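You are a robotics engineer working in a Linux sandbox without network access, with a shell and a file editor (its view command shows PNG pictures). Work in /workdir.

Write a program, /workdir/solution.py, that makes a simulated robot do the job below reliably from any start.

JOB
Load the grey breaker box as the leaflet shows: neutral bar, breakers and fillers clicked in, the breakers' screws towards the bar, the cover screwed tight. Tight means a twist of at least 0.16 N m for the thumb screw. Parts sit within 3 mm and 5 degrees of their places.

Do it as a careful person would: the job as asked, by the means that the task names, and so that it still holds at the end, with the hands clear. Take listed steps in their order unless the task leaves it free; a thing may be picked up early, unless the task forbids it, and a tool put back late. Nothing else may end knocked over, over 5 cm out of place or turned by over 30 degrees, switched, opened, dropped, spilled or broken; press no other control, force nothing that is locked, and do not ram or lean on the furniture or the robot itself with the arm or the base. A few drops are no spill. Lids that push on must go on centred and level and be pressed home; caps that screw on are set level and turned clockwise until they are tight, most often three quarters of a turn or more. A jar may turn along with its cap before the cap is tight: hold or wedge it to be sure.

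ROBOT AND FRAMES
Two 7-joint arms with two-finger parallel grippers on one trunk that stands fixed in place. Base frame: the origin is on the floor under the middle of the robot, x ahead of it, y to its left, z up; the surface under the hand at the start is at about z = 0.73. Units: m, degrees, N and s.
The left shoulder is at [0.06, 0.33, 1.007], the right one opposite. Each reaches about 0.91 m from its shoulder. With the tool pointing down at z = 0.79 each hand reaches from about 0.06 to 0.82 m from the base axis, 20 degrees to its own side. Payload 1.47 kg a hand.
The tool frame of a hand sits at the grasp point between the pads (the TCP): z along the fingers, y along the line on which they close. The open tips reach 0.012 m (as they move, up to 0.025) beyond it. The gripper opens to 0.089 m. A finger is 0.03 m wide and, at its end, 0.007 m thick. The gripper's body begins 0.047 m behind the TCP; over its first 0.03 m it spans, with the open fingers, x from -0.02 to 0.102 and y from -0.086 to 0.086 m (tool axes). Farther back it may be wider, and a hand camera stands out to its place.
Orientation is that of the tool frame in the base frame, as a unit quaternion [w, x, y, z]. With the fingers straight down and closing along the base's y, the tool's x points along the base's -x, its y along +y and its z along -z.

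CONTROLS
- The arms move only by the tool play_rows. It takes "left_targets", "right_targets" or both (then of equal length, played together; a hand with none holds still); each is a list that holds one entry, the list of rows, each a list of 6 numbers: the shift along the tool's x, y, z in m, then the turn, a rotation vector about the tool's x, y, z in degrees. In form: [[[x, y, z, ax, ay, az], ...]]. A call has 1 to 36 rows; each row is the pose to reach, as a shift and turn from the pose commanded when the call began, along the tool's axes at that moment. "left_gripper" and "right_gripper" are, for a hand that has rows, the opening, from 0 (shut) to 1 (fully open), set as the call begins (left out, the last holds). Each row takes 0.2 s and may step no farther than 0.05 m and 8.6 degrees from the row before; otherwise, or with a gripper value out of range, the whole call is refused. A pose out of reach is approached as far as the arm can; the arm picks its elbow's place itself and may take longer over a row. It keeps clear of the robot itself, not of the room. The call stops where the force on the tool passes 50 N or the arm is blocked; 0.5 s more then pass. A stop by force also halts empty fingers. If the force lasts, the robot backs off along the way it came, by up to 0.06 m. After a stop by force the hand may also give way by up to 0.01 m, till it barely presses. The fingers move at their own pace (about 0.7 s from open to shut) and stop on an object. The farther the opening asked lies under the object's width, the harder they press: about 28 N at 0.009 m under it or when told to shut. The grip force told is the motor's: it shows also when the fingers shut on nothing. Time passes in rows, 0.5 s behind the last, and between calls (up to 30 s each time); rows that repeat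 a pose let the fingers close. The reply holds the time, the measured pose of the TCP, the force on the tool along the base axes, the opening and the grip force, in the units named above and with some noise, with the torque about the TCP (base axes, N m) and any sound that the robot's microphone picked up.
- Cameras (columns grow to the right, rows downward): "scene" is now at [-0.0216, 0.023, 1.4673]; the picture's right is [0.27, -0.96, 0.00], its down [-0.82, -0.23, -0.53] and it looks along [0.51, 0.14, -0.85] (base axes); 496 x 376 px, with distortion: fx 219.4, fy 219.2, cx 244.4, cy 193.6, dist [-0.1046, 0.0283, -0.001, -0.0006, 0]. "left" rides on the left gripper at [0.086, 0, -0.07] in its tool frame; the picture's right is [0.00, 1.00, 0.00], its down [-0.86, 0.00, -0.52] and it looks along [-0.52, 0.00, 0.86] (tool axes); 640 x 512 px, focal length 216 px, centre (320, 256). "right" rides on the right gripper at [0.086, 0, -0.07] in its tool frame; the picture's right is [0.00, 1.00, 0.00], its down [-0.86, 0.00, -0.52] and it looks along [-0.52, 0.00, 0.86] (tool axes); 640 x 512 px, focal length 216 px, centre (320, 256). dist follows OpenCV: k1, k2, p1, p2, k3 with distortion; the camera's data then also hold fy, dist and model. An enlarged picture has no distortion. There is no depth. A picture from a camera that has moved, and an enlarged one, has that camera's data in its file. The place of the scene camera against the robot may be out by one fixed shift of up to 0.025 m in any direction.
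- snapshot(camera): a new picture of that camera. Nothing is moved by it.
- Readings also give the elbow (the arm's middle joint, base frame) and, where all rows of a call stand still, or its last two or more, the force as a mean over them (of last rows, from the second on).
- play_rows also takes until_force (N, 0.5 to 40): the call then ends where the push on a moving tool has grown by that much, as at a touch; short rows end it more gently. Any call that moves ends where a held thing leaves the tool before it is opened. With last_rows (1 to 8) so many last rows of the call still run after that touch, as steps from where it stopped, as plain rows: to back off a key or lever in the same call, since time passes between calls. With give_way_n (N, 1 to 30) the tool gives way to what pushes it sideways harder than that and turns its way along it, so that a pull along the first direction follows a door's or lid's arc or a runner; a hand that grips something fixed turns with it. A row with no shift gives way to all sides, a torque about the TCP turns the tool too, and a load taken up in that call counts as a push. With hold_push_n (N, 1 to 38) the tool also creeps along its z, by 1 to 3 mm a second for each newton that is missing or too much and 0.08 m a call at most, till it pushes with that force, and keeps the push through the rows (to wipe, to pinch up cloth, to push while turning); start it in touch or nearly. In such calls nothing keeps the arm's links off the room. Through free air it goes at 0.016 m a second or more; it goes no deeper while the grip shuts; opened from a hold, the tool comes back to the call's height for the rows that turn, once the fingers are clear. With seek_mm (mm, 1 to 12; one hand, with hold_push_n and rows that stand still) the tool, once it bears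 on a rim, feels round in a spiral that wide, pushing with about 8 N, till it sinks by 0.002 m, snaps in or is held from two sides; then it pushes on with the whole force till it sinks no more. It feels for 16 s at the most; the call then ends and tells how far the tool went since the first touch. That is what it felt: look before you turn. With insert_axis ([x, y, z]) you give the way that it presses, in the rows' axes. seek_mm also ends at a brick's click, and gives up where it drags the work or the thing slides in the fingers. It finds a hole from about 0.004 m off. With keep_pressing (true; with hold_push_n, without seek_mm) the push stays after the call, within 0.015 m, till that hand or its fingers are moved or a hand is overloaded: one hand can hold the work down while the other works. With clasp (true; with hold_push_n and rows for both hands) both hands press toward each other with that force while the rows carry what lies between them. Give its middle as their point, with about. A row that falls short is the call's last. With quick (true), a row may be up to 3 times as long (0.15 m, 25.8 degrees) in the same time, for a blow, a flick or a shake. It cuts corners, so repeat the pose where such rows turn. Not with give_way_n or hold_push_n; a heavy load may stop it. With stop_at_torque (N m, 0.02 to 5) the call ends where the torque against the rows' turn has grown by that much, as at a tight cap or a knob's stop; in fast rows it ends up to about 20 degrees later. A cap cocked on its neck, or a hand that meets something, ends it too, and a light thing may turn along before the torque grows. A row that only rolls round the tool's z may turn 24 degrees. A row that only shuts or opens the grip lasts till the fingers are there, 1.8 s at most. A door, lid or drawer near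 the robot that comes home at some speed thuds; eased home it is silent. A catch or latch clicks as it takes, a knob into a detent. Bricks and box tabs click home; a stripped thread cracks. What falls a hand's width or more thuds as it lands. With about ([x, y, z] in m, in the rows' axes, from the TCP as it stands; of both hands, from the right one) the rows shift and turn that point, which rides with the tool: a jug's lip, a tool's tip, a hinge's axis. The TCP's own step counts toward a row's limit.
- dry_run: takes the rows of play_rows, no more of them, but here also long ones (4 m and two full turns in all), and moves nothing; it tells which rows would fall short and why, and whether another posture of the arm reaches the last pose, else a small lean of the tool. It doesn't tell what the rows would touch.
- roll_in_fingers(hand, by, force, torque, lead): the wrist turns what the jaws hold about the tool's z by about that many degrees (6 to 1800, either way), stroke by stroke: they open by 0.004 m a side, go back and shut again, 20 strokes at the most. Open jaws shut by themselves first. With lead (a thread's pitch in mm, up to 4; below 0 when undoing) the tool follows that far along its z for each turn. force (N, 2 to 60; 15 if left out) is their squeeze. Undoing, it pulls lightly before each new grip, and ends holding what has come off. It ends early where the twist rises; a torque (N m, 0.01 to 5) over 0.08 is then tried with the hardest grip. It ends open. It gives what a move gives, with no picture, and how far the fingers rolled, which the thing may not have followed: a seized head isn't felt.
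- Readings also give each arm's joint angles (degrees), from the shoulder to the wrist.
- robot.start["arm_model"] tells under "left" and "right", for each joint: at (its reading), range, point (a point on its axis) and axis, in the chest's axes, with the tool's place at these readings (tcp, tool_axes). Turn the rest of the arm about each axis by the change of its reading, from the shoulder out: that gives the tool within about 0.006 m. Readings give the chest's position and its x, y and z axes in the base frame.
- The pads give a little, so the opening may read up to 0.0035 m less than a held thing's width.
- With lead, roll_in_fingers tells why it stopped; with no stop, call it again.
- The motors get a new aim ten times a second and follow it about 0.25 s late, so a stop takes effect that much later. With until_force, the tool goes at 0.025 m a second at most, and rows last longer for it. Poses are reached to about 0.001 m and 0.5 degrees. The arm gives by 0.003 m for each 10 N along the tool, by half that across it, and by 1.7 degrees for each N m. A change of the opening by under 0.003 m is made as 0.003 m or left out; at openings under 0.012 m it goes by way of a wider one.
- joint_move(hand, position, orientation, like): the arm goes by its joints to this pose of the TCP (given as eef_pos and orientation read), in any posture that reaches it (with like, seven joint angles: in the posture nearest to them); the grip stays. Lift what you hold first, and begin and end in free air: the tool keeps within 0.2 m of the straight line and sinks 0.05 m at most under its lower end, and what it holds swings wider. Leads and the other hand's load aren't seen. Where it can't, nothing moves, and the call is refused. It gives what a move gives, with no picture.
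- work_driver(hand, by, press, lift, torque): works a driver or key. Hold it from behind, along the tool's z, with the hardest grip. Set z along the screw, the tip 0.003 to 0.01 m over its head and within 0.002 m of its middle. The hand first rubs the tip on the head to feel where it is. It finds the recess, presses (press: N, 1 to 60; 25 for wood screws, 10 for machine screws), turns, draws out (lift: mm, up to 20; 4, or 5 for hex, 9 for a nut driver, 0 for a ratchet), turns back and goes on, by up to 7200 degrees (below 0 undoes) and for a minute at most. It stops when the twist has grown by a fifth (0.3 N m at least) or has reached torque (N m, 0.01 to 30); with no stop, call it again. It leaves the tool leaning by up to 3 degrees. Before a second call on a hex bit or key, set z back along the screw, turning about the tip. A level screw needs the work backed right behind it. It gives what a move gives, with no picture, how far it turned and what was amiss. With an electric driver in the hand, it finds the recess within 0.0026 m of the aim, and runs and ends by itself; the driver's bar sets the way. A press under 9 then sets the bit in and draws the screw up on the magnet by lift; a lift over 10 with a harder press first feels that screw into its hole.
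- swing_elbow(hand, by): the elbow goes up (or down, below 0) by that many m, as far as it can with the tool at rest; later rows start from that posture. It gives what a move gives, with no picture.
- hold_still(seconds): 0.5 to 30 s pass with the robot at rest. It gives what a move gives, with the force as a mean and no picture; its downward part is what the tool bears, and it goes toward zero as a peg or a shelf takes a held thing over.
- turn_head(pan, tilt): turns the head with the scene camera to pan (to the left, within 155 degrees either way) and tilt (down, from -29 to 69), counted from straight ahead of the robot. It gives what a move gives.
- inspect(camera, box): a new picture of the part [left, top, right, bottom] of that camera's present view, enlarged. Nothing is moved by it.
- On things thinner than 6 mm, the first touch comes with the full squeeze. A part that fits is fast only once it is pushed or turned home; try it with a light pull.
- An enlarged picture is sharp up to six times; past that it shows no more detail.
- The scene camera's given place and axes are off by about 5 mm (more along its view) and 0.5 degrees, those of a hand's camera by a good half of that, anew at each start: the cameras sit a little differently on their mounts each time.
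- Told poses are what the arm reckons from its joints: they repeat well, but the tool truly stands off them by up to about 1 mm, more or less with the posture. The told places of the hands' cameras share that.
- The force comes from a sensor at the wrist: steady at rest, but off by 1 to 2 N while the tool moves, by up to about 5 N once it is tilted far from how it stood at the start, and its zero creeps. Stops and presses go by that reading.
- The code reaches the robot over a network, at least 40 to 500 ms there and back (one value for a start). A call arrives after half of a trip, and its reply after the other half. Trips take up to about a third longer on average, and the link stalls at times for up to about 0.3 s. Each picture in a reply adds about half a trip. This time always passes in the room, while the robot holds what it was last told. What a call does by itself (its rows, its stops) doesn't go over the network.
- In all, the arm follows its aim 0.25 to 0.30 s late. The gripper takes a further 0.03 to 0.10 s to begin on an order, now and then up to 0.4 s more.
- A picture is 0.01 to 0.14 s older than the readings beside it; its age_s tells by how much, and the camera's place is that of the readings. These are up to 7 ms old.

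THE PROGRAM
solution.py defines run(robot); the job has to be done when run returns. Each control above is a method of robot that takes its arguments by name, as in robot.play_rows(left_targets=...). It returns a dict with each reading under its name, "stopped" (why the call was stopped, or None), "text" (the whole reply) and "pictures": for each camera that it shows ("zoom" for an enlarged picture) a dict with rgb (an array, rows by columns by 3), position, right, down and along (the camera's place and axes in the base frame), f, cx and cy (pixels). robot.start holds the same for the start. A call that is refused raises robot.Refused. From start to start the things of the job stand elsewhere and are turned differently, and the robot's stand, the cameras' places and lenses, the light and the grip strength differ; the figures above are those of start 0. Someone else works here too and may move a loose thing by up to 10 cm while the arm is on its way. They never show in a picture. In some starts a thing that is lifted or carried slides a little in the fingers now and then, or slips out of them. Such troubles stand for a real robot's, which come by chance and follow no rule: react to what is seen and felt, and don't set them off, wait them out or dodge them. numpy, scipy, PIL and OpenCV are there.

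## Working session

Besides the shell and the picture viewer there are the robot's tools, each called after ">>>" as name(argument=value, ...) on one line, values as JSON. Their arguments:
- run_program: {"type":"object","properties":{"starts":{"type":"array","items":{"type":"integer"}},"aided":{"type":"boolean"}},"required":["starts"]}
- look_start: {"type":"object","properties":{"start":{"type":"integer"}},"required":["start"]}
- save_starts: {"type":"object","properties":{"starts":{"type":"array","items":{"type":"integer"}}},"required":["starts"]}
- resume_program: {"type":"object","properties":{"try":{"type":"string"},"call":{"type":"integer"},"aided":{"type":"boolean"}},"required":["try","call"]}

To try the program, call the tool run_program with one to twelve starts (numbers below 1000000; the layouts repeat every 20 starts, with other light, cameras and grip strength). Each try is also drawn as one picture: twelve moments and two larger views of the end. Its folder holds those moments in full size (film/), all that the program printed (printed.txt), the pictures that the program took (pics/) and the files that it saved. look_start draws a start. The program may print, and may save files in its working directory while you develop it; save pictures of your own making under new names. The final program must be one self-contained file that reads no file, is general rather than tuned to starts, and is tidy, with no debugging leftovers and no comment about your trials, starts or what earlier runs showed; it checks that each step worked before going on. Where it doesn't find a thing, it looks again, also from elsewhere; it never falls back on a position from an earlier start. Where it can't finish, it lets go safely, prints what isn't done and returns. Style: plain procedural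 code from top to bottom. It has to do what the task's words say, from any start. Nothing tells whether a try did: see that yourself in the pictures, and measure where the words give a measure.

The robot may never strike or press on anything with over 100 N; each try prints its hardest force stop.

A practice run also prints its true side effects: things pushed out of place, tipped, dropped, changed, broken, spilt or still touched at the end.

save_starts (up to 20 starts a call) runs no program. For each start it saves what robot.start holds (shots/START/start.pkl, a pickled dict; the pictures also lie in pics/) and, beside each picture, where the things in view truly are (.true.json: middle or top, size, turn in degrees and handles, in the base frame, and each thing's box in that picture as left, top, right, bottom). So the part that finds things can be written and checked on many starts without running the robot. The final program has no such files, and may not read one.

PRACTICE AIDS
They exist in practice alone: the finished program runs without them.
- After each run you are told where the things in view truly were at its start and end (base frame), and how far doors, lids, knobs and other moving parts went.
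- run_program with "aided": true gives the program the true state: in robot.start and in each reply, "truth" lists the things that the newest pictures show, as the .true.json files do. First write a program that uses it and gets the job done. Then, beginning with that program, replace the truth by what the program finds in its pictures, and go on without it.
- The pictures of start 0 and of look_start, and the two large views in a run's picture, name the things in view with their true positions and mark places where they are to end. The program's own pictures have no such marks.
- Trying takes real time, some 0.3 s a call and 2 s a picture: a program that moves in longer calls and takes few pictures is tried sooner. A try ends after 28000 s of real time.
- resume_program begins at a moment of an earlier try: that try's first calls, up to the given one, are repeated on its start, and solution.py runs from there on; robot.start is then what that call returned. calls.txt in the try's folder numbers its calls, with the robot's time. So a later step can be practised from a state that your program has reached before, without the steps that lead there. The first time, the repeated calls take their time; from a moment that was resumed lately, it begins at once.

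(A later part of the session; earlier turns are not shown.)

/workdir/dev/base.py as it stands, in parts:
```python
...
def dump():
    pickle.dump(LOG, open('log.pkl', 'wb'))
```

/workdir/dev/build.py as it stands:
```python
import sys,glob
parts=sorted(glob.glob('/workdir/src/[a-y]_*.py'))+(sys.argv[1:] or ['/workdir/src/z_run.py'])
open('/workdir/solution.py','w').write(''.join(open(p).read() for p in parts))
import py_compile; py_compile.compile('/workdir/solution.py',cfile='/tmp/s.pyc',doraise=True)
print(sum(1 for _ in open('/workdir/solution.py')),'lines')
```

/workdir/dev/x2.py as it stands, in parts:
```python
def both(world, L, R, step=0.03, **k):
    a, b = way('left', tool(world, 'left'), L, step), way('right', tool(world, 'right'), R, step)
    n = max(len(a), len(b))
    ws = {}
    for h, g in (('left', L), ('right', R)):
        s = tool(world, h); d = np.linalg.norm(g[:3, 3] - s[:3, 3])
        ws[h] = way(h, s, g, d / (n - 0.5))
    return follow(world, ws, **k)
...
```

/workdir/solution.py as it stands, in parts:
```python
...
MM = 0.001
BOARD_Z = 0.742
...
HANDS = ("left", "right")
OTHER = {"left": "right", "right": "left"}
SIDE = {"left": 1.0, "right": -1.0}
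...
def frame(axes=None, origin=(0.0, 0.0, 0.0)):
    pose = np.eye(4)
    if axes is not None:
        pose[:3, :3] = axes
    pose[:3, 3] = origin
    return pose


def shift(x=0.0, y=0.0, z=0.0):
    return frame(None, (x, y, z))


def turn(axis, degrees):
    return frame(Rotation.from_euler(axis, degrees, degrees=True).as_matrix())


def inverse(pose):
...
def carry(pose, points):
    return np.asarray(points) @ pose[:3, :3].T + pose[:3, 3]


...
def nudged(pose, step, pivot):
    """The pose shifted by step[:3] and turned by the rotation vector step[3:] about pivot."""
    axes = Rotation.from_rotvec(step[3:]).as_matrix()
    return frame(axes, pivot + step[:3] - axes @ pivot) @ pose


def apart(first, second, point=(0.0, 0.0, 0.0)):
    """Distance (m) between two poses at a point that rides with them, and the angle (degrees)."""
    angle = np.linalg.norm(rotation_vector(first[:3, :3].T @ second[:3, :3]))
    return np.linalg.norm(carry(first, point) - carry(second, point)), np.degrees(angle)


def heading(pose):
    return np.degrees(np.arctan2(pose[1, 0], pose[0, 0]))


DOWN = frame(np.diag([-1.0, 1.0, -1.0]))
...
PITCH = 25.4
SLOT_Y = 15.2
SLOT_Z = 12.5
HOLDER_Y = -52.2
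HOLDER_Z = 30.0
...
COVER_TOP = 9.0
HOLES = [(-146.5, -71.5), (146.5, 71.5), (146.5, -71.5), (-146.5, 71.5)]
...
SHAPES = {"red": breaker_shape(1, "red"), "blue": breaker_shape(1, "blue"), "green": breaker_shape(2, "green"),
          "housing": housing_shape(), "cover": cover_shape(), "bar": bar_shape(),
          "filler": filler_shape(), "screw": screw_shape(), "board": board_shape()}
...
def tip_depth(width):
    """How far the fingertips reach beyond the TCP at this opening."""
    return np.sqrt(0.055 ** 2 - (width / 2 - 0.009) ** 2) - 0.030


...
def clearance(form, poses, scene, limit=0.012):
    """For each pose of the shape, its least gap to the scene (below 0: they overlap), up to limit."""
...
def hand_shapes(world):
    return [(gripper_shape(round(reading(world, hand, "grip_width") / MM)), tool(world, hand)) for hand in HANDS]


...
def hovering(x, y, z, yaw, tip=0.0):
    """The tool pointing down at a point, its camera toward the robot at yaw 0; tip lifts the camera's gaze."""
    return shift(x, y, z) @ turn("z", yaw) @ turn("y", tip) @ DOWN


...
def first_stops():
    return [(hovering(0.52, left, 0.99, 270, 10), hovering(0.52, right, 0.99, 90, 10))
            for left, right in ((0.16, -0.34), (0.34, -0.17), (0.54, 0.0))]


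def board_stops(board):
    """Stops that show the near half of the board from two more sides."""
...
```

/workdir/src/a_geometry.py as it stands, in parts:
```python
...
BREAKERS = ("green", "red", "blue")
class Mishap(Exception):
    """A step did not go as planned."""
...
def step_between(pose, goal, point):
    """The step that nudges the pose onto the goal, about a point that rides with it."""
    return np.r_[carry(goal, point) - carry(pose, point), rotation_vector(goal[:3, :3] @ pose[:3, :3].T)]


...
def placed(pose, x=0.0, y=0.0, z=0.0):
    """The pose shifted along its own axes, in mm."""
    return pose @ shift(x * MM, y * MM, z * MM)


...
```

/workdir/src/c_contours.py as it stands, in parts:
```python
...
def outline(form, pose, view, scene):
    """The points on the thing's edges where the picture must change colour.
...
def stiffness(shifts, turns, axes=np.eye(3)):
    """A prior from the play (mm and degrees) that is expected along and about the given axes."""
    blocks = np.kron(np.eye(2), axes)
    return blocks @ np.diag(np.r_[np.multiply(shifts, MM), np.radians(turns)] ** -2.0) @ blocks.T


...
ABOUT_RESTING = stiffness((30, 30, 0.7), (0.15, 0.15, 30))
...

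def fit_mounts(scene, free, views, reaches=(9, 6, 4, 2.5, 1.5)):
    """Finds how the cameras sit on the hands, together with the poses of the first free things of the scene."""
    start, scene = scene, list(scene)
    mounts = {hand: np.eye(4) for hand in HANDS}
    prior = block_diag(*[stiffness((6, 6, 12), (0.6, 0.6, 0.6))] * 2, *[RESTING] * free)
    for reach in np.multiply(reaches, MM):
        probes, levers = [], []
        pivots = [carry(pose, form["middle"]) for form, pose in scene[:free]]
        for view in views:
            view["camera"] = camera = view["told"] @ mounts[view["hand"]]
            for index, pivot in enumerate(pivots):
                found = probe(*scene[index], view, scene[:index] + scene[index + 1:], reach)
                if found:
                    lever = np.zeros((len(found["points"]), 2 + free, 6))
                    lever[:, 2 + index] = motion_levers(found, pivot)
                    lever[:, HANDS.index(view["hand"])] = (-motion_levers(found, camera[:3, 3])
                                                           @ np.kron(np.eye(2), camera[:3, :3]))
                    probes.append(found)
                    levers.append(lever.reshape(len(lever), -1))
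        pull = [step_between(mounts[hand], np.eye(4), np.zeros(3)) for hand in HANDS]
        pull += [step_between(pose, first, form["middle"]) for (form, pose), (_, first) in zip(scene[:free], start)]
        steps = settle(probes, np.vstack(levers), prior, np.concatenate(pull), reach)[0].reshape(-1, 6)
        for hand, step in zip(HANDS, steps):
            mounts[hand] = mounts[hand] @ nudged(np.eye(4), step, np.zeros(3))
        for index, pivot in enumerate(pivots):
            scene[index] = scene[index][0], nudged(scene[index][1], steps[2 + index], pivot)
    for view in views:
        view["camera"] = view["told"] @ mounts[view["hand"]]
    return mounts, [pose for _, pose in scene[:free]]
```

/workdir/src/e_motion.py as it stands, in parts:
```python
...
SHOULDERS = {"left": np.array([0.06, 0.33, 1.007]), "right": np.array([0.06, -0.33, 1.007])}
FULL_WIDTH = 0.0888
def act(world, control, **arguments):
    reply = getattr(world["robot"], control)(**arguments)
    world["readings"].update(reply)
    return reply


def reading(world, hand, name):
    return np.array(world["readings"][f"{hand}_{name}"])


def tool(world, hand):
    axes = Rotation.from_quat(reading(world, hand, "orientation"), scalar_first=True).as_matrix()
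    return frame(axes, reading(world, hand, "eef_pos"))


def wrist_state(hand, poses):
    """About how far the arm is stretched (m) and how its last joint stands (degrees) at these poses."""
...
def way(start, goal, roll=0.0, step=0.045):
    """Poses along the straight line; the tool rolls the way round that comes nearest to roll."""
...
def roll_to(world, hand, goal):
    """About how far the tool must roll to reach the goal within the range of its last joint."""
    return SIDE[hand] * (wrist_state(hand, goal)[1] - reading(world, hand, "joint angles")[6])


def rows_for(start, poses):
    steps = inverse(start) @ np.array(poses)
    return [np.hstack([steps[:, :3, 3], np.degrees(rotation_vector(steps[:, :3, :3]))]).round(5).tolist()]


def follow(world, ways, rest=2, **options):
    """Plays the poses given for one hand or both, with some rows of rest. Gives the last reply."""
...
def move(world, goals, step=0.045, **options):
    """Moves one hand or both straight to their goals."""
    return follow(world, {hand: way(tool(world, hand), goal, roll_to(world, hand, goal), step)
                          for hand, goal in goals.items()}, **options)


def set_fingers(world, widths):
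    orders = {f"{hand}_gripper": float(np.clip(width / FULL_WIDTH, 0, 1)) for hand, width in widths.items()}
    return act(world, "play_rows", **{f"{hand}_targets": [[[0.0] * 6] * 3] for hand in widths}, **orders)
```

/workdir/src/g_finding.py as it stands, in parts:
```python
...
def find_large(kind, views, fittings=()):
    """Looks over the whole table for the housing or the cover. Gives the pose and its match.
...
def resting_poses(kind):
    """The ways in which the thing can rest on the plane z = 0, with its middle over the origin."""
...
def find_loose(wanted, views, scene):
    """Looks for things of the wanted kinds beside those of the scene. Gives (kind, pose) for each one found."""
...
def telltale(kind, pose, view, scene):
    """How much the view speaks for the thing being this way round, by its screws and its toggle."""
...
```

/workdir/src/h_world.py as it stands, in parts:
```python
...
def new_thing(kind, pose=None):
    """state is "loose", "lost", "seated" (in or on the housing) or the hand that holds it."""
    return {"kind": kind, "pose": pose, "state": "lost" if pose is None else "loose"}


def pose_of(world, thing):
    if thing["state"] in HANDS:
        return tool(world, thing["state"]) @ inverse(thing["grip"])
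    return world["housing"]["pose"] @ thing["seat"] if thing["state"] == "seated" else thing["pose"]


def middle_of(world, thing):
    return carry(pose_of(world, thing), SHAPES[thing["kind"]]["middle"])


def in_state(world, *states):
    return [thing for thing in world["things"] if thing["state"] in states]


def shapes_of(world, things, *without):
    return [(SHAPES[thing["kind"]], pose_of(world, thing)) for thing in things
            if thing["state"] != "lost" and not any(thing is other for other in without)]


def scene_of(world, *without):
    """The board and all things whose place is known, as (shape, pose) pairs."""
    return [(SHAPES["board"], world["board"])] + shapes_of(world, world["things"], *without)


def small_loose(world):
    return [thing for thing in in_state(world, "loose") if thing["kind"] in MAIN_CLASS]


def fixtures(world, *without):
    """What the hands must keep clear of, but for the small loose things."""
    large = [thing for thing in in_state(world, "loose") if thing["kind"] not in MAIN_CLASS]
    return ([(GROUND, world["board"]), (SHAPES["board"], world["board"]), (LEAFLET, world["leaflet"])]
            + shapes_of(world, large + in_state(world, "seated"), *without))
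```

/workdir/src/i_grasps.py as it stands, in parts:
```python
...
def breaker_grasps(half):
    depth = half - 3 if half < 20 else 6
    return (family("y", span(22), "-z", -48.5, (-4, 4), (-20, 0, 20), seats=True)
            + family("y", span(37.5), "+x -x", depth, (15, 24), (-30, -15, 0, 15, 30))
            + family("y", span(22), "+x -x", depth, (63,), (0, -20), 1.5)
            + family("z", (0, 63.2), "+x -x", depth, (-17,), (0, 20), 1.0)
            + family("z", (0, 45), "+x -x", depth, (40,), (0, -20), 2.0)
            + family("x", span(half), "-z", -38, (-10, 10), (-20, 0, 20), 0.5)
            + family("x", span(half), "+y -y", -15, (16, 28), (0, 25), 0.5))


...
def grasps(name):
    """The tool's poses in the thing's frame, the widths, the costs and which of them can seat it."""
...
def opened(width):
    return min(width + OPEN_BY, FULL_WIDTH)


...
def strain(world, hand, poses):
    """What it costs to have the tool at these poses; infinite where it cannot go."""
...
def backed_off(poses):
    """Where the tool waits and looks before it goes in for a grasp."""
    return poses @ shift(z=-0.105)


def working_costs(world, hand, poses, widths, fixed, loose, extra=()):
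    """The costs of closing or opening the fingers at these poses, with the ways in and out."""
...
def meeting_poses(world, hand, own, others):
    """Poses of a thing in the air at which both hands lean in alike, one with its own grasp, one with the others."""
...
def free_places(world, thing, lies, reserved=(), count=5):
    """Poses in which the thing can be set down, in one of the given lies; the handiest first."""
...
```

View /workdir/pics/m.png

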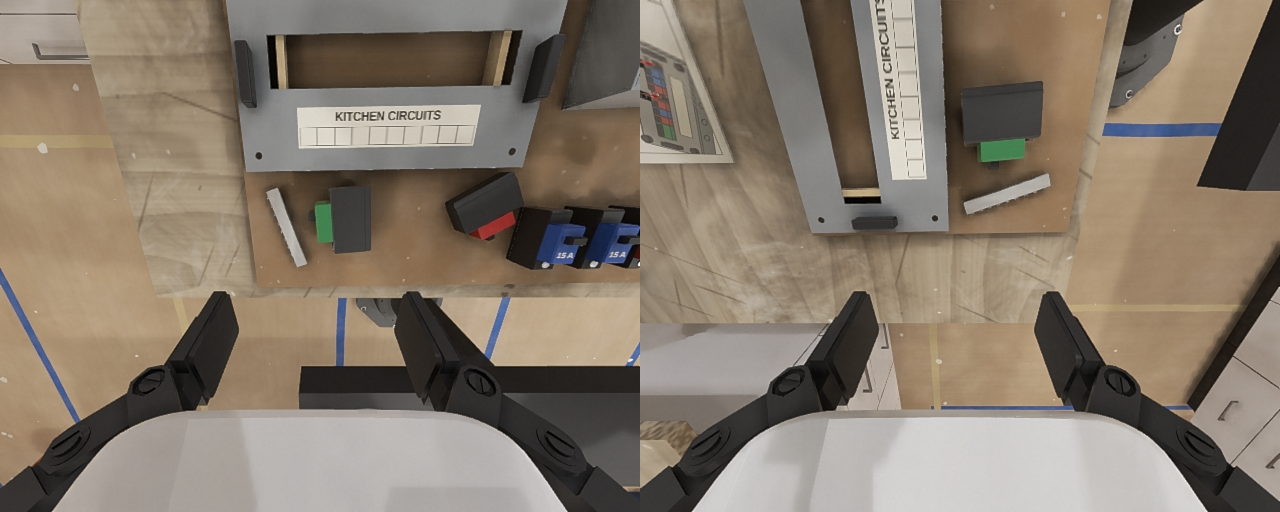

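```bash
cd /workdir && python - <<'E'
s=open('src/i_grasps.py').read()
s=s.replace('"-z", -48.5, (-4, 4),','"-z", -48.5, (-6, 6),')
open('src/i_grasps.py','w').write(s)
s=open('src/e_motion.py').read()
s=s.replace('''    world["readings"].update(reply)
''','''    world["readings"].update(reply)
    world["snaps"] += "snap" in reply["text"]
''')
open('src/e_motion.py','w').write(s)
s=open('src/c_contours.py').read()
s=s.replace('''def fit_mounts(''','''def seen_there(form, pose, views, scene):
    """Whether the views bear the pose out; so they do if they show too little of the thing."""
    points = sum(len(outline(form, pose, view, scene)[0]) for view in views)
    return points < 40 or fit(form, pose, views, scene, stiffness((2, 2, 0.5), (0.2, 0.2, 2)), (3, 1.5))[1] > 0.33


def fit_mounts(''')
open('src/c_contours.py','w').write(s)
E
cat > src/j_travel.py <<'E'


# ---------------------------------------------------------------- getting about

def least_gaps(world, hand, poses):
    """The clearance of the hand and of what it holds at each pose."""
    poses, (own, other) = np.array(poses), hand_shapes(world)[::int(SIDE[hand])]
    scene = fixtures(world) + shapes_of(world, small_loose(world) + in_state(world, OTHER[hand])) + [other]
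    riders = [(own[0], poses)] + [(SHAPES[thing["kind"]], poses @ inverse(thing["grip"]))
                                  for thing in in_state(world, hand)]
    return np.min([clearance(form, places, scene, 0.015) for form, places in riders], 0)


def within_reach(world, hand, poses):
    rows = rows_for(tool(world, hand), poses[::-(len(poses) // 30 + 1)][::-1])
    return "row " not in world["robot"].dry_run(**{f"{hand}_targets": rows})["text"]


def check_hold(world, hand):
    for thing in in_state(world, hand):
        if reading(world, hand, "grip_width") < thing["width"] - 0.005:
            thing.update(pose=pose_of(world, thing), state="lost")
            raise Mishap(f"the {thing['kind']} has slipped out of the {hand} hand")


def go(world, hand, poses, **options):
    """Follows the poses; being stopped on the way is a mishap."""
    reply = follow(world, {hand: poses}, rest=3, **options)
    check_hold(world, hand)
    if reply["stopped"]:
        raise Mishap(f"the {hand} hand was stopped: {reply['stopped']}")


def go_straight(world, hand, goal, **options):
    go(world, hand, way(tool(world, hand), goal), **options)


def travel(world, hand, goal, onward=()):
    """Takes the hand to the goal, clear of all things, such that it can go on to the onward poses from there."""
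    start, roll = tool(world, hand), roll_to(world, hand, goal)
    rolls = [roll]
    if abs(wrist_state(hand, goal)[1]) > 110:
        rolls.append(roll - 360 * SIDE[hand] * np.sign(wrist_state(hand, goal)[1]))
    least = min(0.012, least_gaps(world, hand, [start, goal]).min() - 0.002)
    for roll, level in itertools.product(rolls, (0.0, 0.92, 0.96, 1.01)):
        up, over = (shift(z=max(level - pose[2, 3], 0)) @ pose for pose in (start, goal))
        legs = [(start, up, 0.0), (up, over, roll), (over, goal, 0.0)]
        if least_gaps(world, hand, [pose for leg in legs for pose in way(*leg, 0.018)]).min() < least:
            continue
        poses = [pose for leg in legs if not np.array_equal(*leg[:2]) for pose in way(*leg)] or [goal]
        if within_reach(world, hand, poses + [pose for leg in zip([goal, *onward], onward) for pose in way(*leg)]):
            go(world, hand, poses)
            distance, angle = apart(tool(world, hand), goal)
            if distance < 0.006 and angle < 3:
                return
            break
    world["barred"][hand].append(goal)
    raise Mishap(f"the {hand} hand finds no way to its goal")


def park(world, hand):
    goal = hovering(0.33, SIDE[hand] * 0.5, 1.0, 180)
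    if apart(tool(world, hand), goal)[0] > 0.01:
        travel(world, hand, goal)


def push_on(world, hand):
    """The upward force on the tool."""
    return reading(world, hand, "contact_force")[2]


def ease_off(world, hand, idle):
    """Raises the tool's aim until it bears no more than the idle force."""
    for _ in range(5):
        excess = push_on(world, hand) - idle
        if excess < 1.5:
            break
        follow(world, {hand: [shift(z=0.0004 * excess) @ tool(world, hand)]})


def lower_to_touch(world, hand, goal):
    """Lowers the tool gently to a little under the goal. Gives how far above it the tool was stopped."""
    move(world, {hand: shift(z=-0.005) @ goal}, step=0.0015, until_force=4)
    check_hold(world, hand)
    return tool(world, hand)[2, 3] - goal[2, 3]


# ---------------------------------------------------------------- looking for the things

def sweep(world, stops):
    """Takes a picture with each empty hand at each stop, given as poses for the left hand and the right."""
    hands, views = [hand for hand in HANDS if not in_state(world, hand)], []
    for poses in stops:
        move(world, {hand: poses[HANDS.index(hand)] for hand in hands}, rest=3)
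        views += [look(world, hand) for hand in hands]
    return views


def levelled(pose, height):
    return shift(*pose[:2, 3], height) @ turn("z", heading(pose))


def locate_large(world, thing, views):
    fittings = [(SHAPES[part["kind"]], part["seat"]) for part in in_state(world, "seated")]
    pose, match = find_large(thing["kind"], views, fittings if thing["kind"] == "housing" else ())
    if match > 0.25:
        thing.update(pose=pose, state="loose")


def locate_small(world, views):
    lost = [thing for thing in in_state(world, "lost") if thing["kind"] in MAIN_CLASS]
    if lost:
        for kind, pose in find_loose([thing["kind"] for thing in lost], views, scene_of(world)):
            thing = next(thing for thing in in_state(world, "lost") if thing["kind"] == kind)
            thing.update(pose=right_way_round(kind, pose, views, scene_of(world), 0.0), state="loose", studied=False)


def calibrate(world, views):
    things = [thing for thing in in_state(world, "loose") if abs(thing["pose"][2, :3]).max() > 0.9999]
    scene = shapes_of(world, things) + scene_of(world, *things)
    world["mounts"], poses = fit_mounts(scene, len(things), views)
    for thing, pose in zip(things, poses):
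        thing["pose"] = pose


def survey(world):
    """Finds the housing, the cover and the board, how the cameras sit, and then the small things."""
    housing, cover, views = world["housing"], world["cover"], []
    for ahead in (0.0, 0.07, -0.08):
        views += sweep(world, [[shift(x=ahead) @ pose for pose in stop] for stop in first_stops()])
        for thing in (housing, cover):
            locate_large(world, thing, views)
        if housing["state"] == cover["state"] == "loose":
            break
    else:
        raise Mishap("the housing and the cover are not both to be seen")
    world["board"] = levelled(cover["pose"], BOARD_Z)
    views += sweep(world, board_stops(world["board"]))
    calibrate(world, views)
    world["board"] = board = levelled(cover["pose"], BOARD_Z)
    locate_small(world, views)
    calibrate(world, views)
    back = carry(inverse(board) @ housing["pose"], SHAPES["housing"]["corners"])[:, 1].max()
    world["leaflet"] = board @ shift(y=max(back, 0.12), z=-0.012) @ turn("x", -27)
    near = carry(board, (0.33, -0.14, 0.0))
    world["meeting"] = np.array([np.clip(near[0], 0.36, 0.48), 0.02, 0.93])


def note_missing(world, views, things):
    """Marks those things as lost that the views do not show where they were. Tells whether there are any."""
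    missing = [thing for thing in things
               if not seen_there(SHAPES[thing["kind"]], thing["pose"], views, scene_of(world, thing))]
    for thing in missing:
        thing["state"] = "lost"
    return bool(missing)


def search(world):
    """Looks over the board again, from more and more sides, until no thing is missing."""
    for hand in HANDS:
        park(world, hand)
    views = []
    for stops in (board_stops(world["board"]), first_stops()):
        views += sweep(world, stops)
        note_missing(world, views, in_state(world, "loose"))
        for thing in in_state(world, "lost"):
            if thing["kind"] not in MAIN_CLASS:
                locate_large(world, thing, views)
        locate_small(world, views)
        if not in_state(world, "lost"):
            break
    world["searched"] = True


def close_up(world, hand, thing, more=0.015):
    return look(world, hand, middle_of(world, thing), SHAPES[thing["kind"]]["radius"] + more)


def check_place(world, thing, views):
    """Brings the pose of a thing that lies loose up to date."""
    form, scene = SHAPES[thing["kind"]], scene_of(world, thing)
    start = thing["pose"]
    if thing["kind"] not in MAIN_CLASS:
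        start = levelled(start, start[2, 3])
    pose, match = fit(form, start, views, scene, ABOUT_RESTING)
    if match < 0.4:
        thing["state"] = "lost"
        raise Mishap(f"the {thing['kind']} is not where it was")
    thing["pose"] = right_way_round(thing["kind"], pose, views, scene, 0.6)


def check_housing(world, views):
    """Brings the housing's pose up to date, by way of the cover once that is on."""
    housing, cover = world["housing"], world["cover"]
    housing["pose"] = levelled(housing["pose"], BOARD_Z)
    if cover["state"] != "seated":
        return check_place(world, housing, views)
    pose, match = fit(SHAPES["cover"], pose_of(world, cover), views, scene_of(world, cover), ABOUT_RESTING)
    if match < 0.4:
        housing["state"] = "lost"
        raise Mishap("the housing is not where it was")
    housing["pose"] = pose @ inverse(cover["seat"])


def check_grip(world, thing, views):
    """Finds how a held thing sits in the fingers: it may have slid along the pads or turned between them."""
    form, scene, own = SHAPES[thing["kind"]], scene_of(world, thing), tool(world, thing["state"])
    prior = stiffness((10, 1, 10), (1, 20, 1), own[:3, :3])
    pose, match = fit(form, pose_of(world, thing), views, scene, prior)
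    if match < 0.55:
        starts = [own @ shift(x, 0, z) @ turn("y", angle) @ inverse(thing["grip"])
                  for x, z in ((0, 0), (0, 0.008), (0.008, 0), (-0.008, 0)) for angle in (-24, -12, 0, 12, 24)]
        other, better = max((fit(form, start, views, scene, prior) for start in starts), key=lambda found: found[1])
        if better > match + 0.12:
            pose, match = other, better
    if match > 0.35:
        if thing["kind"] in BREAKERS:
            pose = right_way_round(thing["kind"], pose, views, scene, 0.5)
        thing["grip"] = inverse(pose) @ own


def study_bar(world, bar):
    """Looks at the bar from both sides to tell on which of them its screws are."""
    middle, views = middle_of(world, bar), []
    hand = min(HANDS, key=lambda hand: np.linalg.norm(SHOULDERS[hand] - middle))
    park(world, OTHER[hand])
    set_fingers(world, {hand: FULL_WIDTH})
    for side in (90, -90):
        stops = np.array([hovering(*middle[:2], 0.88, heading(bar["pose"]) + side + aside) for aside in (0, -35, 35)])
        travel(world, hand, stops[np.argmin(strain(world, hand, stops))])
        views.append(close_up(world, hand, bar))
    check_place(world, bar, views)
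    bar.update(pose=right_way_round("bar", bar["pose"], views, scene_of(world, bar), 0.0), studied=True)
E
cat > src/k_handling.py <<'E'


# ---------------------------------------------------------------- taking, passing on and setting down

def same_place(thing, first, second):
    distance, angle = apart(first, second, SHAPES[thing["kind"]]["middle"])
    return distance < 0.004 and angle < 5


def let_go(world, hand, back=0.08):
    """Opens the fingers a little and draws the hand back along them."""
    for thing in in_state(world, hand):
        thing.update(pose=pose_of(world, thing), state="loose")
    set_fingers(world, {hand: opened(reading(world, hand, "grip_width"))})
    go_straight(world, hand, tool(world, hand) @ shift(z=-back))


def close_in(world, hand, thing, index):
    """Goes in from the backed-off pose and grips the thing by that grasp."""
    grasp, width, _, seats = (column[index] for column in grasps(thing["kind"]))
    goal = pose_of(world, thing) @ grasp
    move(world, {hand: backed_off(goal)}, rest=0)
    move(world, {hand: goal}, rest=3, until_force=6)
    if 0.0007 < apart(tool(world, hand), goal)[0] < 0.003:
        move(world, {hand: goal})
    if apart(tool(world, hand), goal)[0] < 0.003:
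        set_fingers(world, {hand: 0.0})
        if -0.004 < reading(world, hand, "grip_width") - width < 0.003:
            thing.update(state=hand, grip=grasp, width=width, seats=seats)
            return
        set_fingers(world, {hand: opened(width)})
    move(world, {hand: backed_off(tool(world, hand))})
    if thing["state"] == "loose":
        thing["state"] = "lost"
    raise Mishap(f"the {hand} hand missed the {thing['kind']}")


def take(world, hand, thing, index):
    """Grips a loose thing after a fresh look. Tells whether it did; not so if the thing lies otherwise than planned."""
    grasp, width = (column[index] for column in grasps(thing["kind"])[:2])
    planned = thing["pose"]
    park(world, OTHER[hand])
    set_fingers(world, {hand: opened(width)})
    travel(world, hand, backed_off(planned @ grasp), [planned @ grasp])
    wide = look(world, hand)
    check_place(world, thing, [close_up(world, hand, thing) if thing["kind"] in MAIN_CLASS else wide])
    about = [other for other in in_state(world, "loose") if other is not thing
             and np.linalg.norm(middle_of(world, other) - (planned @ grasp)[:3, 3]) < 0.2]
    if note_missing(world, [wide], about):
        raise Mishap("the things round about have been moved")
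    if not same_place(thing, planned, thing["pose"]):
        return False
    close_in(world, hand, thing, index)
    return True


def hand_over(world, thing, index):
    """Passes a held thing to the other hand, unless a look shows that it sits otherwise than planned."""
    giver, taker = thing["state"], OTHER[thing["state"]]
    grasp, width = (column[index] for column in grasps(thing["kind"])[:2])
    planned = meeting_poses(world, giver, thing["grip"], grasp[None])[0]
    park(world, taker)
    set_fingers(world, {taker: opened(width)})
    travel(world, giver, planned @ thing["grip"])
    travel(world, taker, backed_off(planned @ grasp), [planned @ grasp])
    act(world, "hold_still", seconds=0.5)
    check_hold(world, giver)
    check_grip(world, thing, [close_up(world, hand, thing) for hand in HANDS])
    if same_place(thing, planned, pose_of(world, thing)):
        close_in(world, taker, thing, index)
        let_go(world, giver, 0.1)
        check_hold(world, taker)


def fetch(world, thing, goals, seating, depth=0):
    """Gets a thing into a hand that can put it at one of the goals. Gives that goal."""
    for _ in range(8):
        if thing["kind"] == "bar" and thing["state"] == "loose" and not thing["studied"]:
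            study_bar(world, thing)
        _, steps, goal = plan(world, thing, goals, seating)
        if not steps and depth < 2:
            make_way(world, thing, goals, seating, depth + 1)
        elif not steps:
            break
        elif thing["state"] == "loose":
            hand, index = steps[0]
            if take(world, hand, thing, index):
                go_straight(world, hand, shift(z=0.085) @ tool(world, hand))
        elif len(steps) > 1:
            hand_over(world, thing, steps[1][1])
        else:
            park(world, OTHER[thing["state"]])
            return goal
    raise Mishap(f"no way is found to bring the {thing['kind']} to its place")


def aside_goals(world, thing, reserved=()):
    lies = resting_poses(thing["kind"])[1:3] if thing["kind"] == "screw" else resting_poses(thing["kind"])[:3]
    if thing["state"] == "loose":
        lies = [max(resting_poses(thing["kind"]), key=lambda lie: lie[2, :3] @ thing["pose"][2, :3])]
        reserved = [*reserved, (SHAPES[thing["kind"]], thing["pose"])]
    return free_places(world, thing, [turn("z", yaw) @ lie for lie in lies for yaw in range(0, 360, 45)], reserved)


def make_way(world, thing, goals, seating, depth):
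    """Where a thing cannot be brought to its goals, moves a neighbour that is in the way, or else the thing."""
    if thing["state"] == "loose":
        distances = [(np.linalg.norm(middle_of(world, other) - middle_of(world, thing)), other)
                     for other in small_loose(world) if other is not thing and other["kind"] != "screw"]
        near = [other for distance, other in sorted(distances, key=lambda pair: pair[0]) if distance < 0.14]
        for ignored in [[other] for other in near] + [near] * bool(near):
            if plan(world, thing, goals, seating, ignored)[1]:
                for other in ignored:
                    if plan(world, other, aside_goals(world, other), False)[1]:
                        return set_down(world, other, aside_goals(world, other), depth)
    set_down(world, thing, aside_goals(world, thing), depth)


def set_down(world, thing, goals, depth=0):
    """Brings a thing to one of the goals and leaves it there."""
    if not goals:
        raise Mishap(f"there is no room for the {thing['kind']}")
    goal = fetch(world, thing, goals, False, depth)
    hand = thing["state"]
    travel(world, hand, shift(z=0.085) @ goal @ thing["grip"], [goal @ thing["grip"]])
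    if thing["kind"] in MAIN_CLASS:
        check_grip(world, thing, [close_up(world, hand, thing)])
    idle = push_on(world, hand)
    go_straight(world, hand, shift(z=0.075) @ goal @ thing["grip"])
    move(world, {hand: shift(z=0.008) @ goal @ thing["grip"]}, until_force=6)
    height = lower_to_touch(world, hand, goal @ thing["grip"])
    ease_off(world, hand, idle)
    if height > 0.006:
        go_straight(world, hand, shift(z=0.08) @ tool(world, hand))
        raise Mishap(f"something lies where the {thing['kind']} was to go")
    let_go(world, hand)
    thing["pose"] = goal
E
cat > src/l_job.py <<'E'


# ---------------------------------------------------------------- the steps of the job

LAYOUT = [("green", 0.5), ("red", 2), ("blue", 3), ("red", 4), ("red", 6), ("blue", 7), ("blue", 8)]
FILLER_SLOTS = (5, 9)
COVER_SEAT = shift(z=0.056)
PRESS_POINTS = {"bar": (0, 0, 18), "filler": (0, 0, 27), "red": (5, -13, 63.2), "blue": (5, -13, 63.2),
                "green": (0, -13, 63.2)}


def slot_seat(slot, height=SLOT_Z):
    return placed(np.eye(4), (slot - 4.5) * PITCH, SLOT_Y, height)


def both_ways(seat):
    return [seat, seat @ turn("z", 180)]


def hole_seats(hole):
    """A screw that stands in this hole of the cover, on its thread."""
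    return [placed(COVER_SEAT, *hole, COVER_TOP - 3.8) @ turn("z", yaw) for yaw in range(0, 360, 30)]


def handiest(world, kind, goals):
    """The thing of this kind to work on next: one that is in a hand, or the one that is easiest to get."""
    for thing in in_state(world, *HANDS):
        if thing["kind"] == kind:
            return thing
        set_down(world, thing, aside_goals(world, thing))
    things = [thing for thing in in_state(world, "loose") if thing["kind"] == kind]
    if not things:
        world["searched"] = False
        raise Mishap(f"no {kind} is to be seen")
    return min(things, key=lambda thing: plan(world, thing, goals, True)[0])


def hold_over(world, thing, seats):
    """Brings a thing over one of its seats and looks at both. Gives the seat."""
    for _ in range(4):
        goal = fetch(world, thing, [world["housing"]["pose"] @ seat for seat in seats], True)
        hand, seat = thing["state"], inverse(world["housing"]["pose"]) @ goal
        travel(world, hand, shift(z=0.085) @ goal @ thing["grip"], [goal @ thing["grip"]])
        views = [look(world, hand), close_up(world, hand, thing, 0.03)]
        check_grip(world, thing, views[1:])
        check_housing(world, views)
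        if len(plan(world, thing, [world["housing"]["pose"] @ seat], True)[1]) == 1:
            return seat
    raise Mishap(f"the {thing['kind']} cannot be held over its seat")


def lower_into(world, thing, seat, aside=0.0):
    """Lowers a held thing until it bears on its seat, coming down a little aside (mm) from its neighbour."""
    hand, goal = thing["state"], world["housing"]["pose"] @ seat
    go_straight(world, hand, placed(goal, aside, 0, 80) @ thing["grip"])
    idle, height = push_on(world, hand), np.inf
    if not move(world, {hand: placed(goal, aside, 0, 13) @ thing["grip"]}, until_force=6)["stopped"]:
        for x, y in ((0, 0), (1.2, 0), (-1.2, 0), (0, 1.2), (0, -1.2)):
            go_straight(world, hand, placed(goal, x, y, 11) @ thing["grip"])
            height = lower_to_touch(world, hand, placed(goal, x, y) @ thing["grip"])
            if height < 0.003:
                return idle
            ease_off(world, hand, idle)
    go_straight(world, hand, shift(z=0.085) @ goal @ thing["grip"])
    raise Mishap(f"the {thing['kind']} does not go into its seat")


def press(world, hand, idle, most):
    """Pushes down, harder and harder, until a snap is heard or the force is most; then eases off."""
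    for _ in range(12):
        if world["snaps"] or push_on(world, hand) - idle > most:
            break
        follow(world, {hand: [shift(z=-share * 0.0025) @ tool(world, hand) for share in (0.5, 1)]}, rest=1)
    ease_off(world, hand, idle)


def press_home(world, hand, thing):
    """Presses a thing that sits in its seat with the shut fingertips."""
    point = carry(pose_of(world, thing), np.multiply(PRESS_POINTS[thing["kind"]], MM))
    goal = frame(tool(world, hand)[:3, :3], point) @ shift(z=-tip_depth(0.0))
    set_fingers(world, {hand: 0.0})
    go_straight(world, hand, shift(z=0.03) @ goal)
    idle = push_on(world, hand)
    lower_to_touch(world, hand, goal)
    press(world, hand, idle, 38)
    go_straight(world, hand, shift(z=0.07) @ goal)


def click_in(world, kind, seats):
    thing = handiest(world, kind, [world["housing"]["pose"] @ seat for seat in seats])
    seat = hold_over(world, thing, seats)
    hand, world["snaps"] = thing["state"], 0
    idle = lower_into(world, thing, seat, 1.2 if kind in BREAKERS else 0.0)
    press(world, hand, idle, 26)
    thing.update(state="seated", seat=seat)
    let_go(world, hand)
    if not world["snaps"]:
        press_home(world, hand, thing)
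    if not world["snaps"]:
        thing.update(pose=pose_of(world, thing), state="loose")
        raise Mishap(f"the {kind} does not click in")


def pull_housing(world):
    """Draws the housing nearer if some of its seats are out of reach."""
    housing = world["housing"]
    seats = [placed(np.eye(4), *hole, 190) for hole in HOLES] + [placed(np.eye(4), 0, HOLDER_Y, 165)]
    for pull in np.arange(0.0, 0.2, 0.01):
        goal = shift(*-pull * world["board"][:3, 1]) @ housing["pose"]
        stretch = np.array([wrist_state(hand, goal @ seats @ DOWN)[0] for hand in HANDS])
        if stretch.min(0).max() < (0.62 if pull else 0.638):
            break
    if not pull:
        return
    lane = [(SHAPES["housing"], shift(*-back * world["board"][:3, 1]) @ housing["pose"])
            for back in (pull / 2, pull, pull + 0.015)]
    for thing in small_loose(world):
        if thing["kind"] != "screw" and clearance(SHAPES[thing["kind"]], thing["pose"], lane[:2])[0] < 0.006:
            set_down(world, thing, aside_goals(world, thing, lane))
    steps = plan(world, housing, [goal], False)[1]
    if not steps or not take(world, steps[0][0], housing, steps[0][1]):
        raise Mishap("the housing cannot be gripped")
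    hand = housing["state"]
    move(world, {hand: shift(*-pull * world["board"][:3, 1]) @ tool(world, hand)}, step=0.008)
    let_go(world, hand, 0.12)
    check_housing(world, [look(world, hand)])


def handle_grips(world, poses):
    """For each hand the best grip on a handle of the cover that suits all these poses of it, or None."""
    table, widths, costs, _ = grasps("handles")
    fixed, loose, grips = fixtures(world, world["cover"]), shapes_of(world, small_loose(world)), {}
    for hand in HANDS:
        total = costs + sum(np.where(SIDE[hand] * (pose @ table - pose)[:, 1, 3] > 0.1,
                                     working_costs(world, hand, pose @ table, widths, fixed, loose), np.inf)
                            for pose in poses)
        if np.isinf(total.min()):
            return None
        grips[hand] = table[total.argmin()]
    return grips


def carry_cover(world, grips, goal, step=0.025, **options):
    """Moves the cover with both hands in step."""
    starts = {hand: tool(world, hand) @ inverse(grip) for hand, grip in grips.items()}
    distance, angle = apart(starts["left"], goal)
    count = int(max(distance / step, angle / 2)) + 1
    ways = {hand: [nudged(start, share * step_between(start, goal, np.zeros(3)), start[:3, 3]) @ grips[hand]
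                   for share in np.arange(1, count + 1) / count] for hand, start in starts.items()}
    stopped = follow(world, ways, rest=3, **options)["stopped"]
    if min(reading(world, hand, "grip_width") for hand in HANDS) < 0.044:
        raise Mishap("the cover has slipped out of a hand")
    return stopped


def cover_height(world, grips, goal):
    return max((tool(world, hand) - goal @ grip)[2, 3] for hand, grip in grips.items())


def put_cover_on(world):
    cover, housing = world["cover"], world["housing"]
    if cover["state"] != "loose" or not handle_grips(world, [cover["pose"], housing["pose"] @ COVER_SEAT]):
        places = free_places(world, cover, [turn("z", heading(housing["pose"]) + yaw) for yaw in (0, -8, 8)], count=8)
        set_down(world, cover, [pose for pose in places if handle_grips(world, [pose, housing["pose"] @ COVER_SEAT])])
    grips = handle_grips(world, [cover["pose"], housing["pose"] @ COVER_SEAT])
    if not grips:
        raise Mishap("the cover's handles are out of reach")
    planned = cover["pose"]
    set_fingers(world, dict.fromkeys(HANDS, 0.066))
    park(world, "right")
    for hand in HANDS:
        travel(world, hand, backed_off(planned @ grips[hand]), [planned @ grips[hand]])
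    check_place(world, cover, [look(world, hand) for hand in HANDS])
    if not same_place(cover, planned, cover["pose"]):
        raise Mishap("the cover lies otherwise than it did")
    stopped = move(world, {hand: cover["pose"] @ grip for hand, grip in grips.items()}, until_force=6)["stopped"]
    set_fingers(world, dict.fromkeys(HANDS, 0.066 if stopped else 0.0))
    try:
        if any(abs(reading(world, hand, "grip_width") - 0.049) > 0.003 for hand in HANDS):
            raise Mishap("the hands missed the cover's handles")
        cover.update(state="left", grip=grips["left"], width=0.05, seats=False)
        carry_cover(world, grips, levelled(cover["pose"], BOARD_Z + 0.1))
        carry_cover(world, grips, shift(z=0.044) @ housing["pose"] @ COVER_SEAT)
        views = [look(world, hand) for hand in HANDS]
        check_housing(world, views)
        pose, match = fit(SHAPES["cover"], pose_of(world, cover), views, scene_of(world, cover),
                          stiffness((5, 5, 3), (3, 2, 2), housing["pose"][:3, :3]))
        if match > 0.4:
            grips = {hand: inverse(pose) @ tool(world, hand) for hand in HANDS}
        goal = housing["pose"] @ COVER_SEAT
        for x, y in ((0, 0), (0, 1.2), (0, -1.2), (1.2, 0), (-1.2, 0), (1.2, 1.5), (-1.2, 1.5), (1.2, -1.5), (-1.2, -1.5)):
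            carry_cover(world, grips, placed(goal, x, y, 26))
            carry_cover(world, grips, placed(goal, x, y, -5), 0.002, until_force=6)
            if cover_height(world, grips, goal) < 0.0022:
                cover.update(state="seated", seat=COVER_SEAT)
                break
        else:
            carry_cover(world, grips, shift(z=0.044) @ goal)
            carry_cover(world, grips, levelled(planned, BOARD_Z + 0.1))
            carry_cover(world, grips, shift(z=-0.003) @ planned, 0.004, until_force=6)
            raise Mishap("the cover does not go on")
    finally:
        if cover["state"] != "seated":
            cover["state"] = "lost"
        set_fingers(world, dict.fromkeys(HANDS, 0.066))
        move(world, {hand: backed_off(tool(world, hand)) for hand in HANDS})


def hole_stretch(world, hand, hole):
    return wrist_state(hand, placed(world["housing"]["pose"], *hole, 190) @ DOWN)[0]


def screw_in(world, hole):
    """Sets a screw in the hole and turns it tight. A free hole serves to pass it to the other hand."""
    housing = world["housing"]
    goals = [housing["pose"] @ seat for seat in hole_seats(hole)]
    thing = handiest(world, "screw", goals)
    if len(plan(world, thing, goals, True)[1]) != 1:
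        free = [other for other in world["free holes"] if other != hole]
        if free:
            relay = min(free, key=lambda other: max(hole_stretch(world, hand, other) for hand in HANDS))
            seat = hold_over(world, thing, hole_seats(relay))
            hand = thing["state"]
            ease_off(world, hand, lower_into(world, thing, seat))
            let_go(world, hand)
            thing["pose"] = housing["pose"] @ seat
    seat = hold_over(world, thing, hole_seats(hole))
    hand = thing["state"]
    ease_off(world, hand, lower_into(world, thing, seat))
    thing.update(state="seated", seat=placed(seat, z=-5.6))
    begun, rolled, tight = tool(world, hand), 0.0, 0
    while tight < 2 and rolled < 3000:
        move(world, {hand: frame(begun[:3, :3], (*begun[:2, 3], tool(world, hand)[2, 3]))})
        reply = act(world, "roll_in_fingers", hand=hand, by=1100, lead=1.0, torque=0.25)
        rolled += max(abs(reply["fingers rolled"]), 100)
        tight = tight + 1 if "twist" in (reply["stopped"] or "") else 0
    sunk = begun[2, 3] - tool(world, hand)[2, 3]
    go_straight(world, hand, shift(z=0.085) @ tool(world, hand))
    if tight < 2 or sunk < 0.003:
        thing.update(pose=pose_of(world, thing), state="lost")
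        raise Mishap("the screw does not draw tight")
    world["free holes"].remove(hole)


def carry_out(world, step, *arguments):
    """Does a step, trying again after a mishap, with a fresh search if a thing has gone missing."""
    for attempt in range(8):
        missing = len(in_state(world, "lost"))
        try:
            if missing and not world["searched"]:
                search(world)
                missing = len(in_state(world, "lost"))
            if world["housing"]["state"] == "lost" or world["cover"]["state"] == "lost":
                world["searched"] = False
                raise Mishap("the housing or the cover is not to be seen")
            return step(world, *arguments)
        except (Mishap, world["robot"].Refused) as mishap:
            if attempt == 7:
                raise
            print(f"Trying again: {mishap}")
            world["searched"] &= len(in_state(world, "lost")) <= missing
E
cat > src/z_run.py <<'E'


def new_world(robot):
    housing, cover = new_thing("housing"), new_thing("cover")
    kit = ["bar"] + [kind for kind, _ in LAYOUT] + ["screw"] * len(HOLES) + ["filler"] * len(FILLER_SLOTS)
    return {"robot": robot, "readings": dict(robot.start), "snaps": 0, "searched": False,
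            "mounts": {hand: np.eye(4) for hand in HANDS}, "barred": {hand: [] for hand in HANDS},
            "focus": {hand: robot.start["pictures"][hand]["f"] for hand in HANDS}, "free holes": list(HOLES),
            "housing": housing, "cover": cover, "things": [housing, cover] + [new_thing(kind) for kind in kit]}


def steps_of(world):
    """The steps of the leaflet in their order: name, function and arguments."""
    steps = [("housing within reach", pull_housing),
             ("neutral bar", click_in, "bar", both_ways(placed(np.eye(4), 0, HOLDER_Y, HOLDER_Z)))]
    steps += [(f"{kind} breaker in slot {int(slot) + 1}", click_in, kind, [slot_seat(slot)]) for kind, slot in LAYOUT]
    steps += [("cover", put_cover_on)]
    holes = sorted(HOLES, key=lambda hole: -hole_stretch(world, "right", hole))
    steps += [(f"thumb screw {number + 1}", screw_in, hole) for number, hole in enumerate(holes)]
    return steps + [(f"filler in slot {slot + 1}", click_in, "filler", both_ways(slot_seat(slot, 58.0)))
                    for slot in FILLER_SLOTS]


def run(robot):
    world = new_world(robot)
    survey(world)
    steps = steps_of(world)
    try:
        while steps:
            carry_out(world, *steps[0][1:])
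            steps.pop(0)
        for hand in HANDS:
            park(world, hand)
    except (Mishap, robot.Refused) as mishap:
        print(f"Stopped: {mishap}. Not done: {', '.join(step[0] for step in steps)}.")
E
cat > dev/debug.py <<'E'


# ======== dev only
import pickle, time, traceback, io
_L = open('debug.txt', 'w'); _V = []; _W = {}
def _log(*a):
    r = _W['w']['readings'] if _W else {}
    print('%6.1f' % r.get('clock', 0), *a, file=_L, flush=True)
def _p(T): return '%s %s' % (np.round(T[:3, 3] * 1000, 1).tolist(), Rotation.from_matrix(T[:3, :3]).as_euler('xyz', degrees=True).round(1).tolist())
_NAME = {id(v): k for k, v in SHAPES.items()}
def _state(w):
    return dict(things=[dict(t) for t in w['things']], readings={k: v for k, v in w['readings'].items() if k not in ('pictures', 'truth')},
                **{k: w.get(k) for k in ('board', 'leaflet', 'meeting', 'mounts', 'focus', 'searched', 'snaps')}, barred={h: list(b) for h, b in w['barred'].items()}, free=list(w['free holes']))
_new_world = new_world
def new_world(robot):
    _W['w'] = w = _new_world(robot); _W['n'] = 0; _W['depth'] = 0; _W['t0'] = time.time()
    dry = robot.dry_run
    class R:
        Refused = robot.Refused; start = robot.start
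        def __getattr__(self, name):
            def call(**k):
                _W['n'] += 1; r = getattr(robot, name)(**k)
                if name == 'dry_run' and ('row ' in r['text'] or not _W.get('dry')): _W['dry'] = 1; _log('    dry', r['text'][:230])
                return r
            return call
    w['robot'] = R()
    return w
_act = act
def act(world, control, **k):
    r = _act(world, control, **k)
    hs = [h for h in HANDS if h + '_targets' in k or k.get('hand') == h]
    heard = r['text'][r['text'].find('heard'):][:40].split('\n')[0] if 'heard' in r['text'] else ''
    _log('      #%d' % _W['n'], control[:4], *['%s %s F%s w%.1f q%s' % (h[0], np.round(reading(world, h, 'eef_pos') * 1000, 1).tolist(), r[h + '_contact_force'], r[h + '_grip_width'] * 1000, np.round(r[h + '_joint angles']).astype(int).tolist()) for h in hs],
         r.get('fingers rolled', ''), heard, ('STOP ' + r['stopped'][:90]) if r['stopped'] else '')
    return r
_look = look
def look(world, hand, *a):
    v = _look(world, hand, *a); v['id'] = len(_V)
    _V.append(dict(v, rgb=cv2.imencode('.jpg', v['rgb'], [cv2.IMWRITE_JPEG_QUALITY, 95])[1], blurred={}, hands=[(float(f['box middles'][0, 1] * 2000 - 7), p) for f, p in v['hands']], state=_state(world), call=_W['n']))
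    return v
_fit = fit
def fit(form, pose, views, scene, prior, *a):
    P, q = _fit(form, pose, views, scene, prior, *a)
    if len(views) <= 2 and (not a or q < 0.45): _log('    fit', _NAME.get(id(form)), [v['id'] for v in views], '%.2f' % q, (step_between(pose, P, form['middle']) * [1e3, 1e3, 1e3, 57.3, 57.3, 57.3]).round(1).tolist(), 'quick' if a else '')
    return P, q
_rwr = right_way_round
def right_way_round(kind, pose, views, scene, margin):
    P = _rwr(kind, pose, views, scene, margin)
    if kind in BREAKERS + ('bar',) and len(views) <= 2: _log('    way', kind, [round(float(telltale(kind, pose, v, scene)), 2) for v in views], '' if P is pose else 'FLIPPED')
    return P
_plan = plan
def plan(world, thing, goals, seating, ignored=()):
    r = _plan(world, thing, goals, seating, ignored); _log('   plan', thing['kind'], thing['state'], '%.1f' % r[0], [(h[0], int(k)) for h, k in r[1]], len(ignored) or ''); return r
def _wrap(name):
    f = globals()[name]
    def g(world, *a, **k):
        _log(name.upper(), *[x['kind'] + ' ' + _p(pose_of(world, x)) if isinstance(x, dict) and 'kind' in x and x['state'] != 'lost' else x for x in a if isinstance(x, (str, int, tuple, dict, np.integer))])
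        if name in ('click_in', 'put_cover_on', 'screw_in', 'pull_housing'): _W.setdefault('marks', []).append((name, _W['n'], _state(world)))
        try: return f(world, *a, **k)
        except Mishap as m:
            if not hasattr(m, 'seen'): m.seen = 1; _log('!!!!', m)
            raise
    globals()[name] = g
for _n in 'survey search study_bar take hand_over make_way set_down hold_over lower_into press_home click_in pull_housing put_cover_on screw_in'.split(): _wrap(_n)
_run = run
def run(robot):
    try: _run(robot)
    except Exception: print(traceback.format_exc()[-1200:])
    finally:
        w = _W['w']; print('calls', _W['n'], 'views', len(_V), 'clock', w['readings']['clock'], 'real', round(time.time() - _W['t0']), 'seated', len(in_state(w, 'seated')))
        pickle.dump((_V, _W.get('marks'), _state(w)), open('log.pkl', 'wb'))
E
cat > dev/b.sh <<'E'
cd /workdir && python dev/build.py src/z_run.py dev/debug.py "$@"
E
sh dev/b.sh; python -m pyflakes solution.py 2>/dev/null | head
```

```text
1895 lines
```

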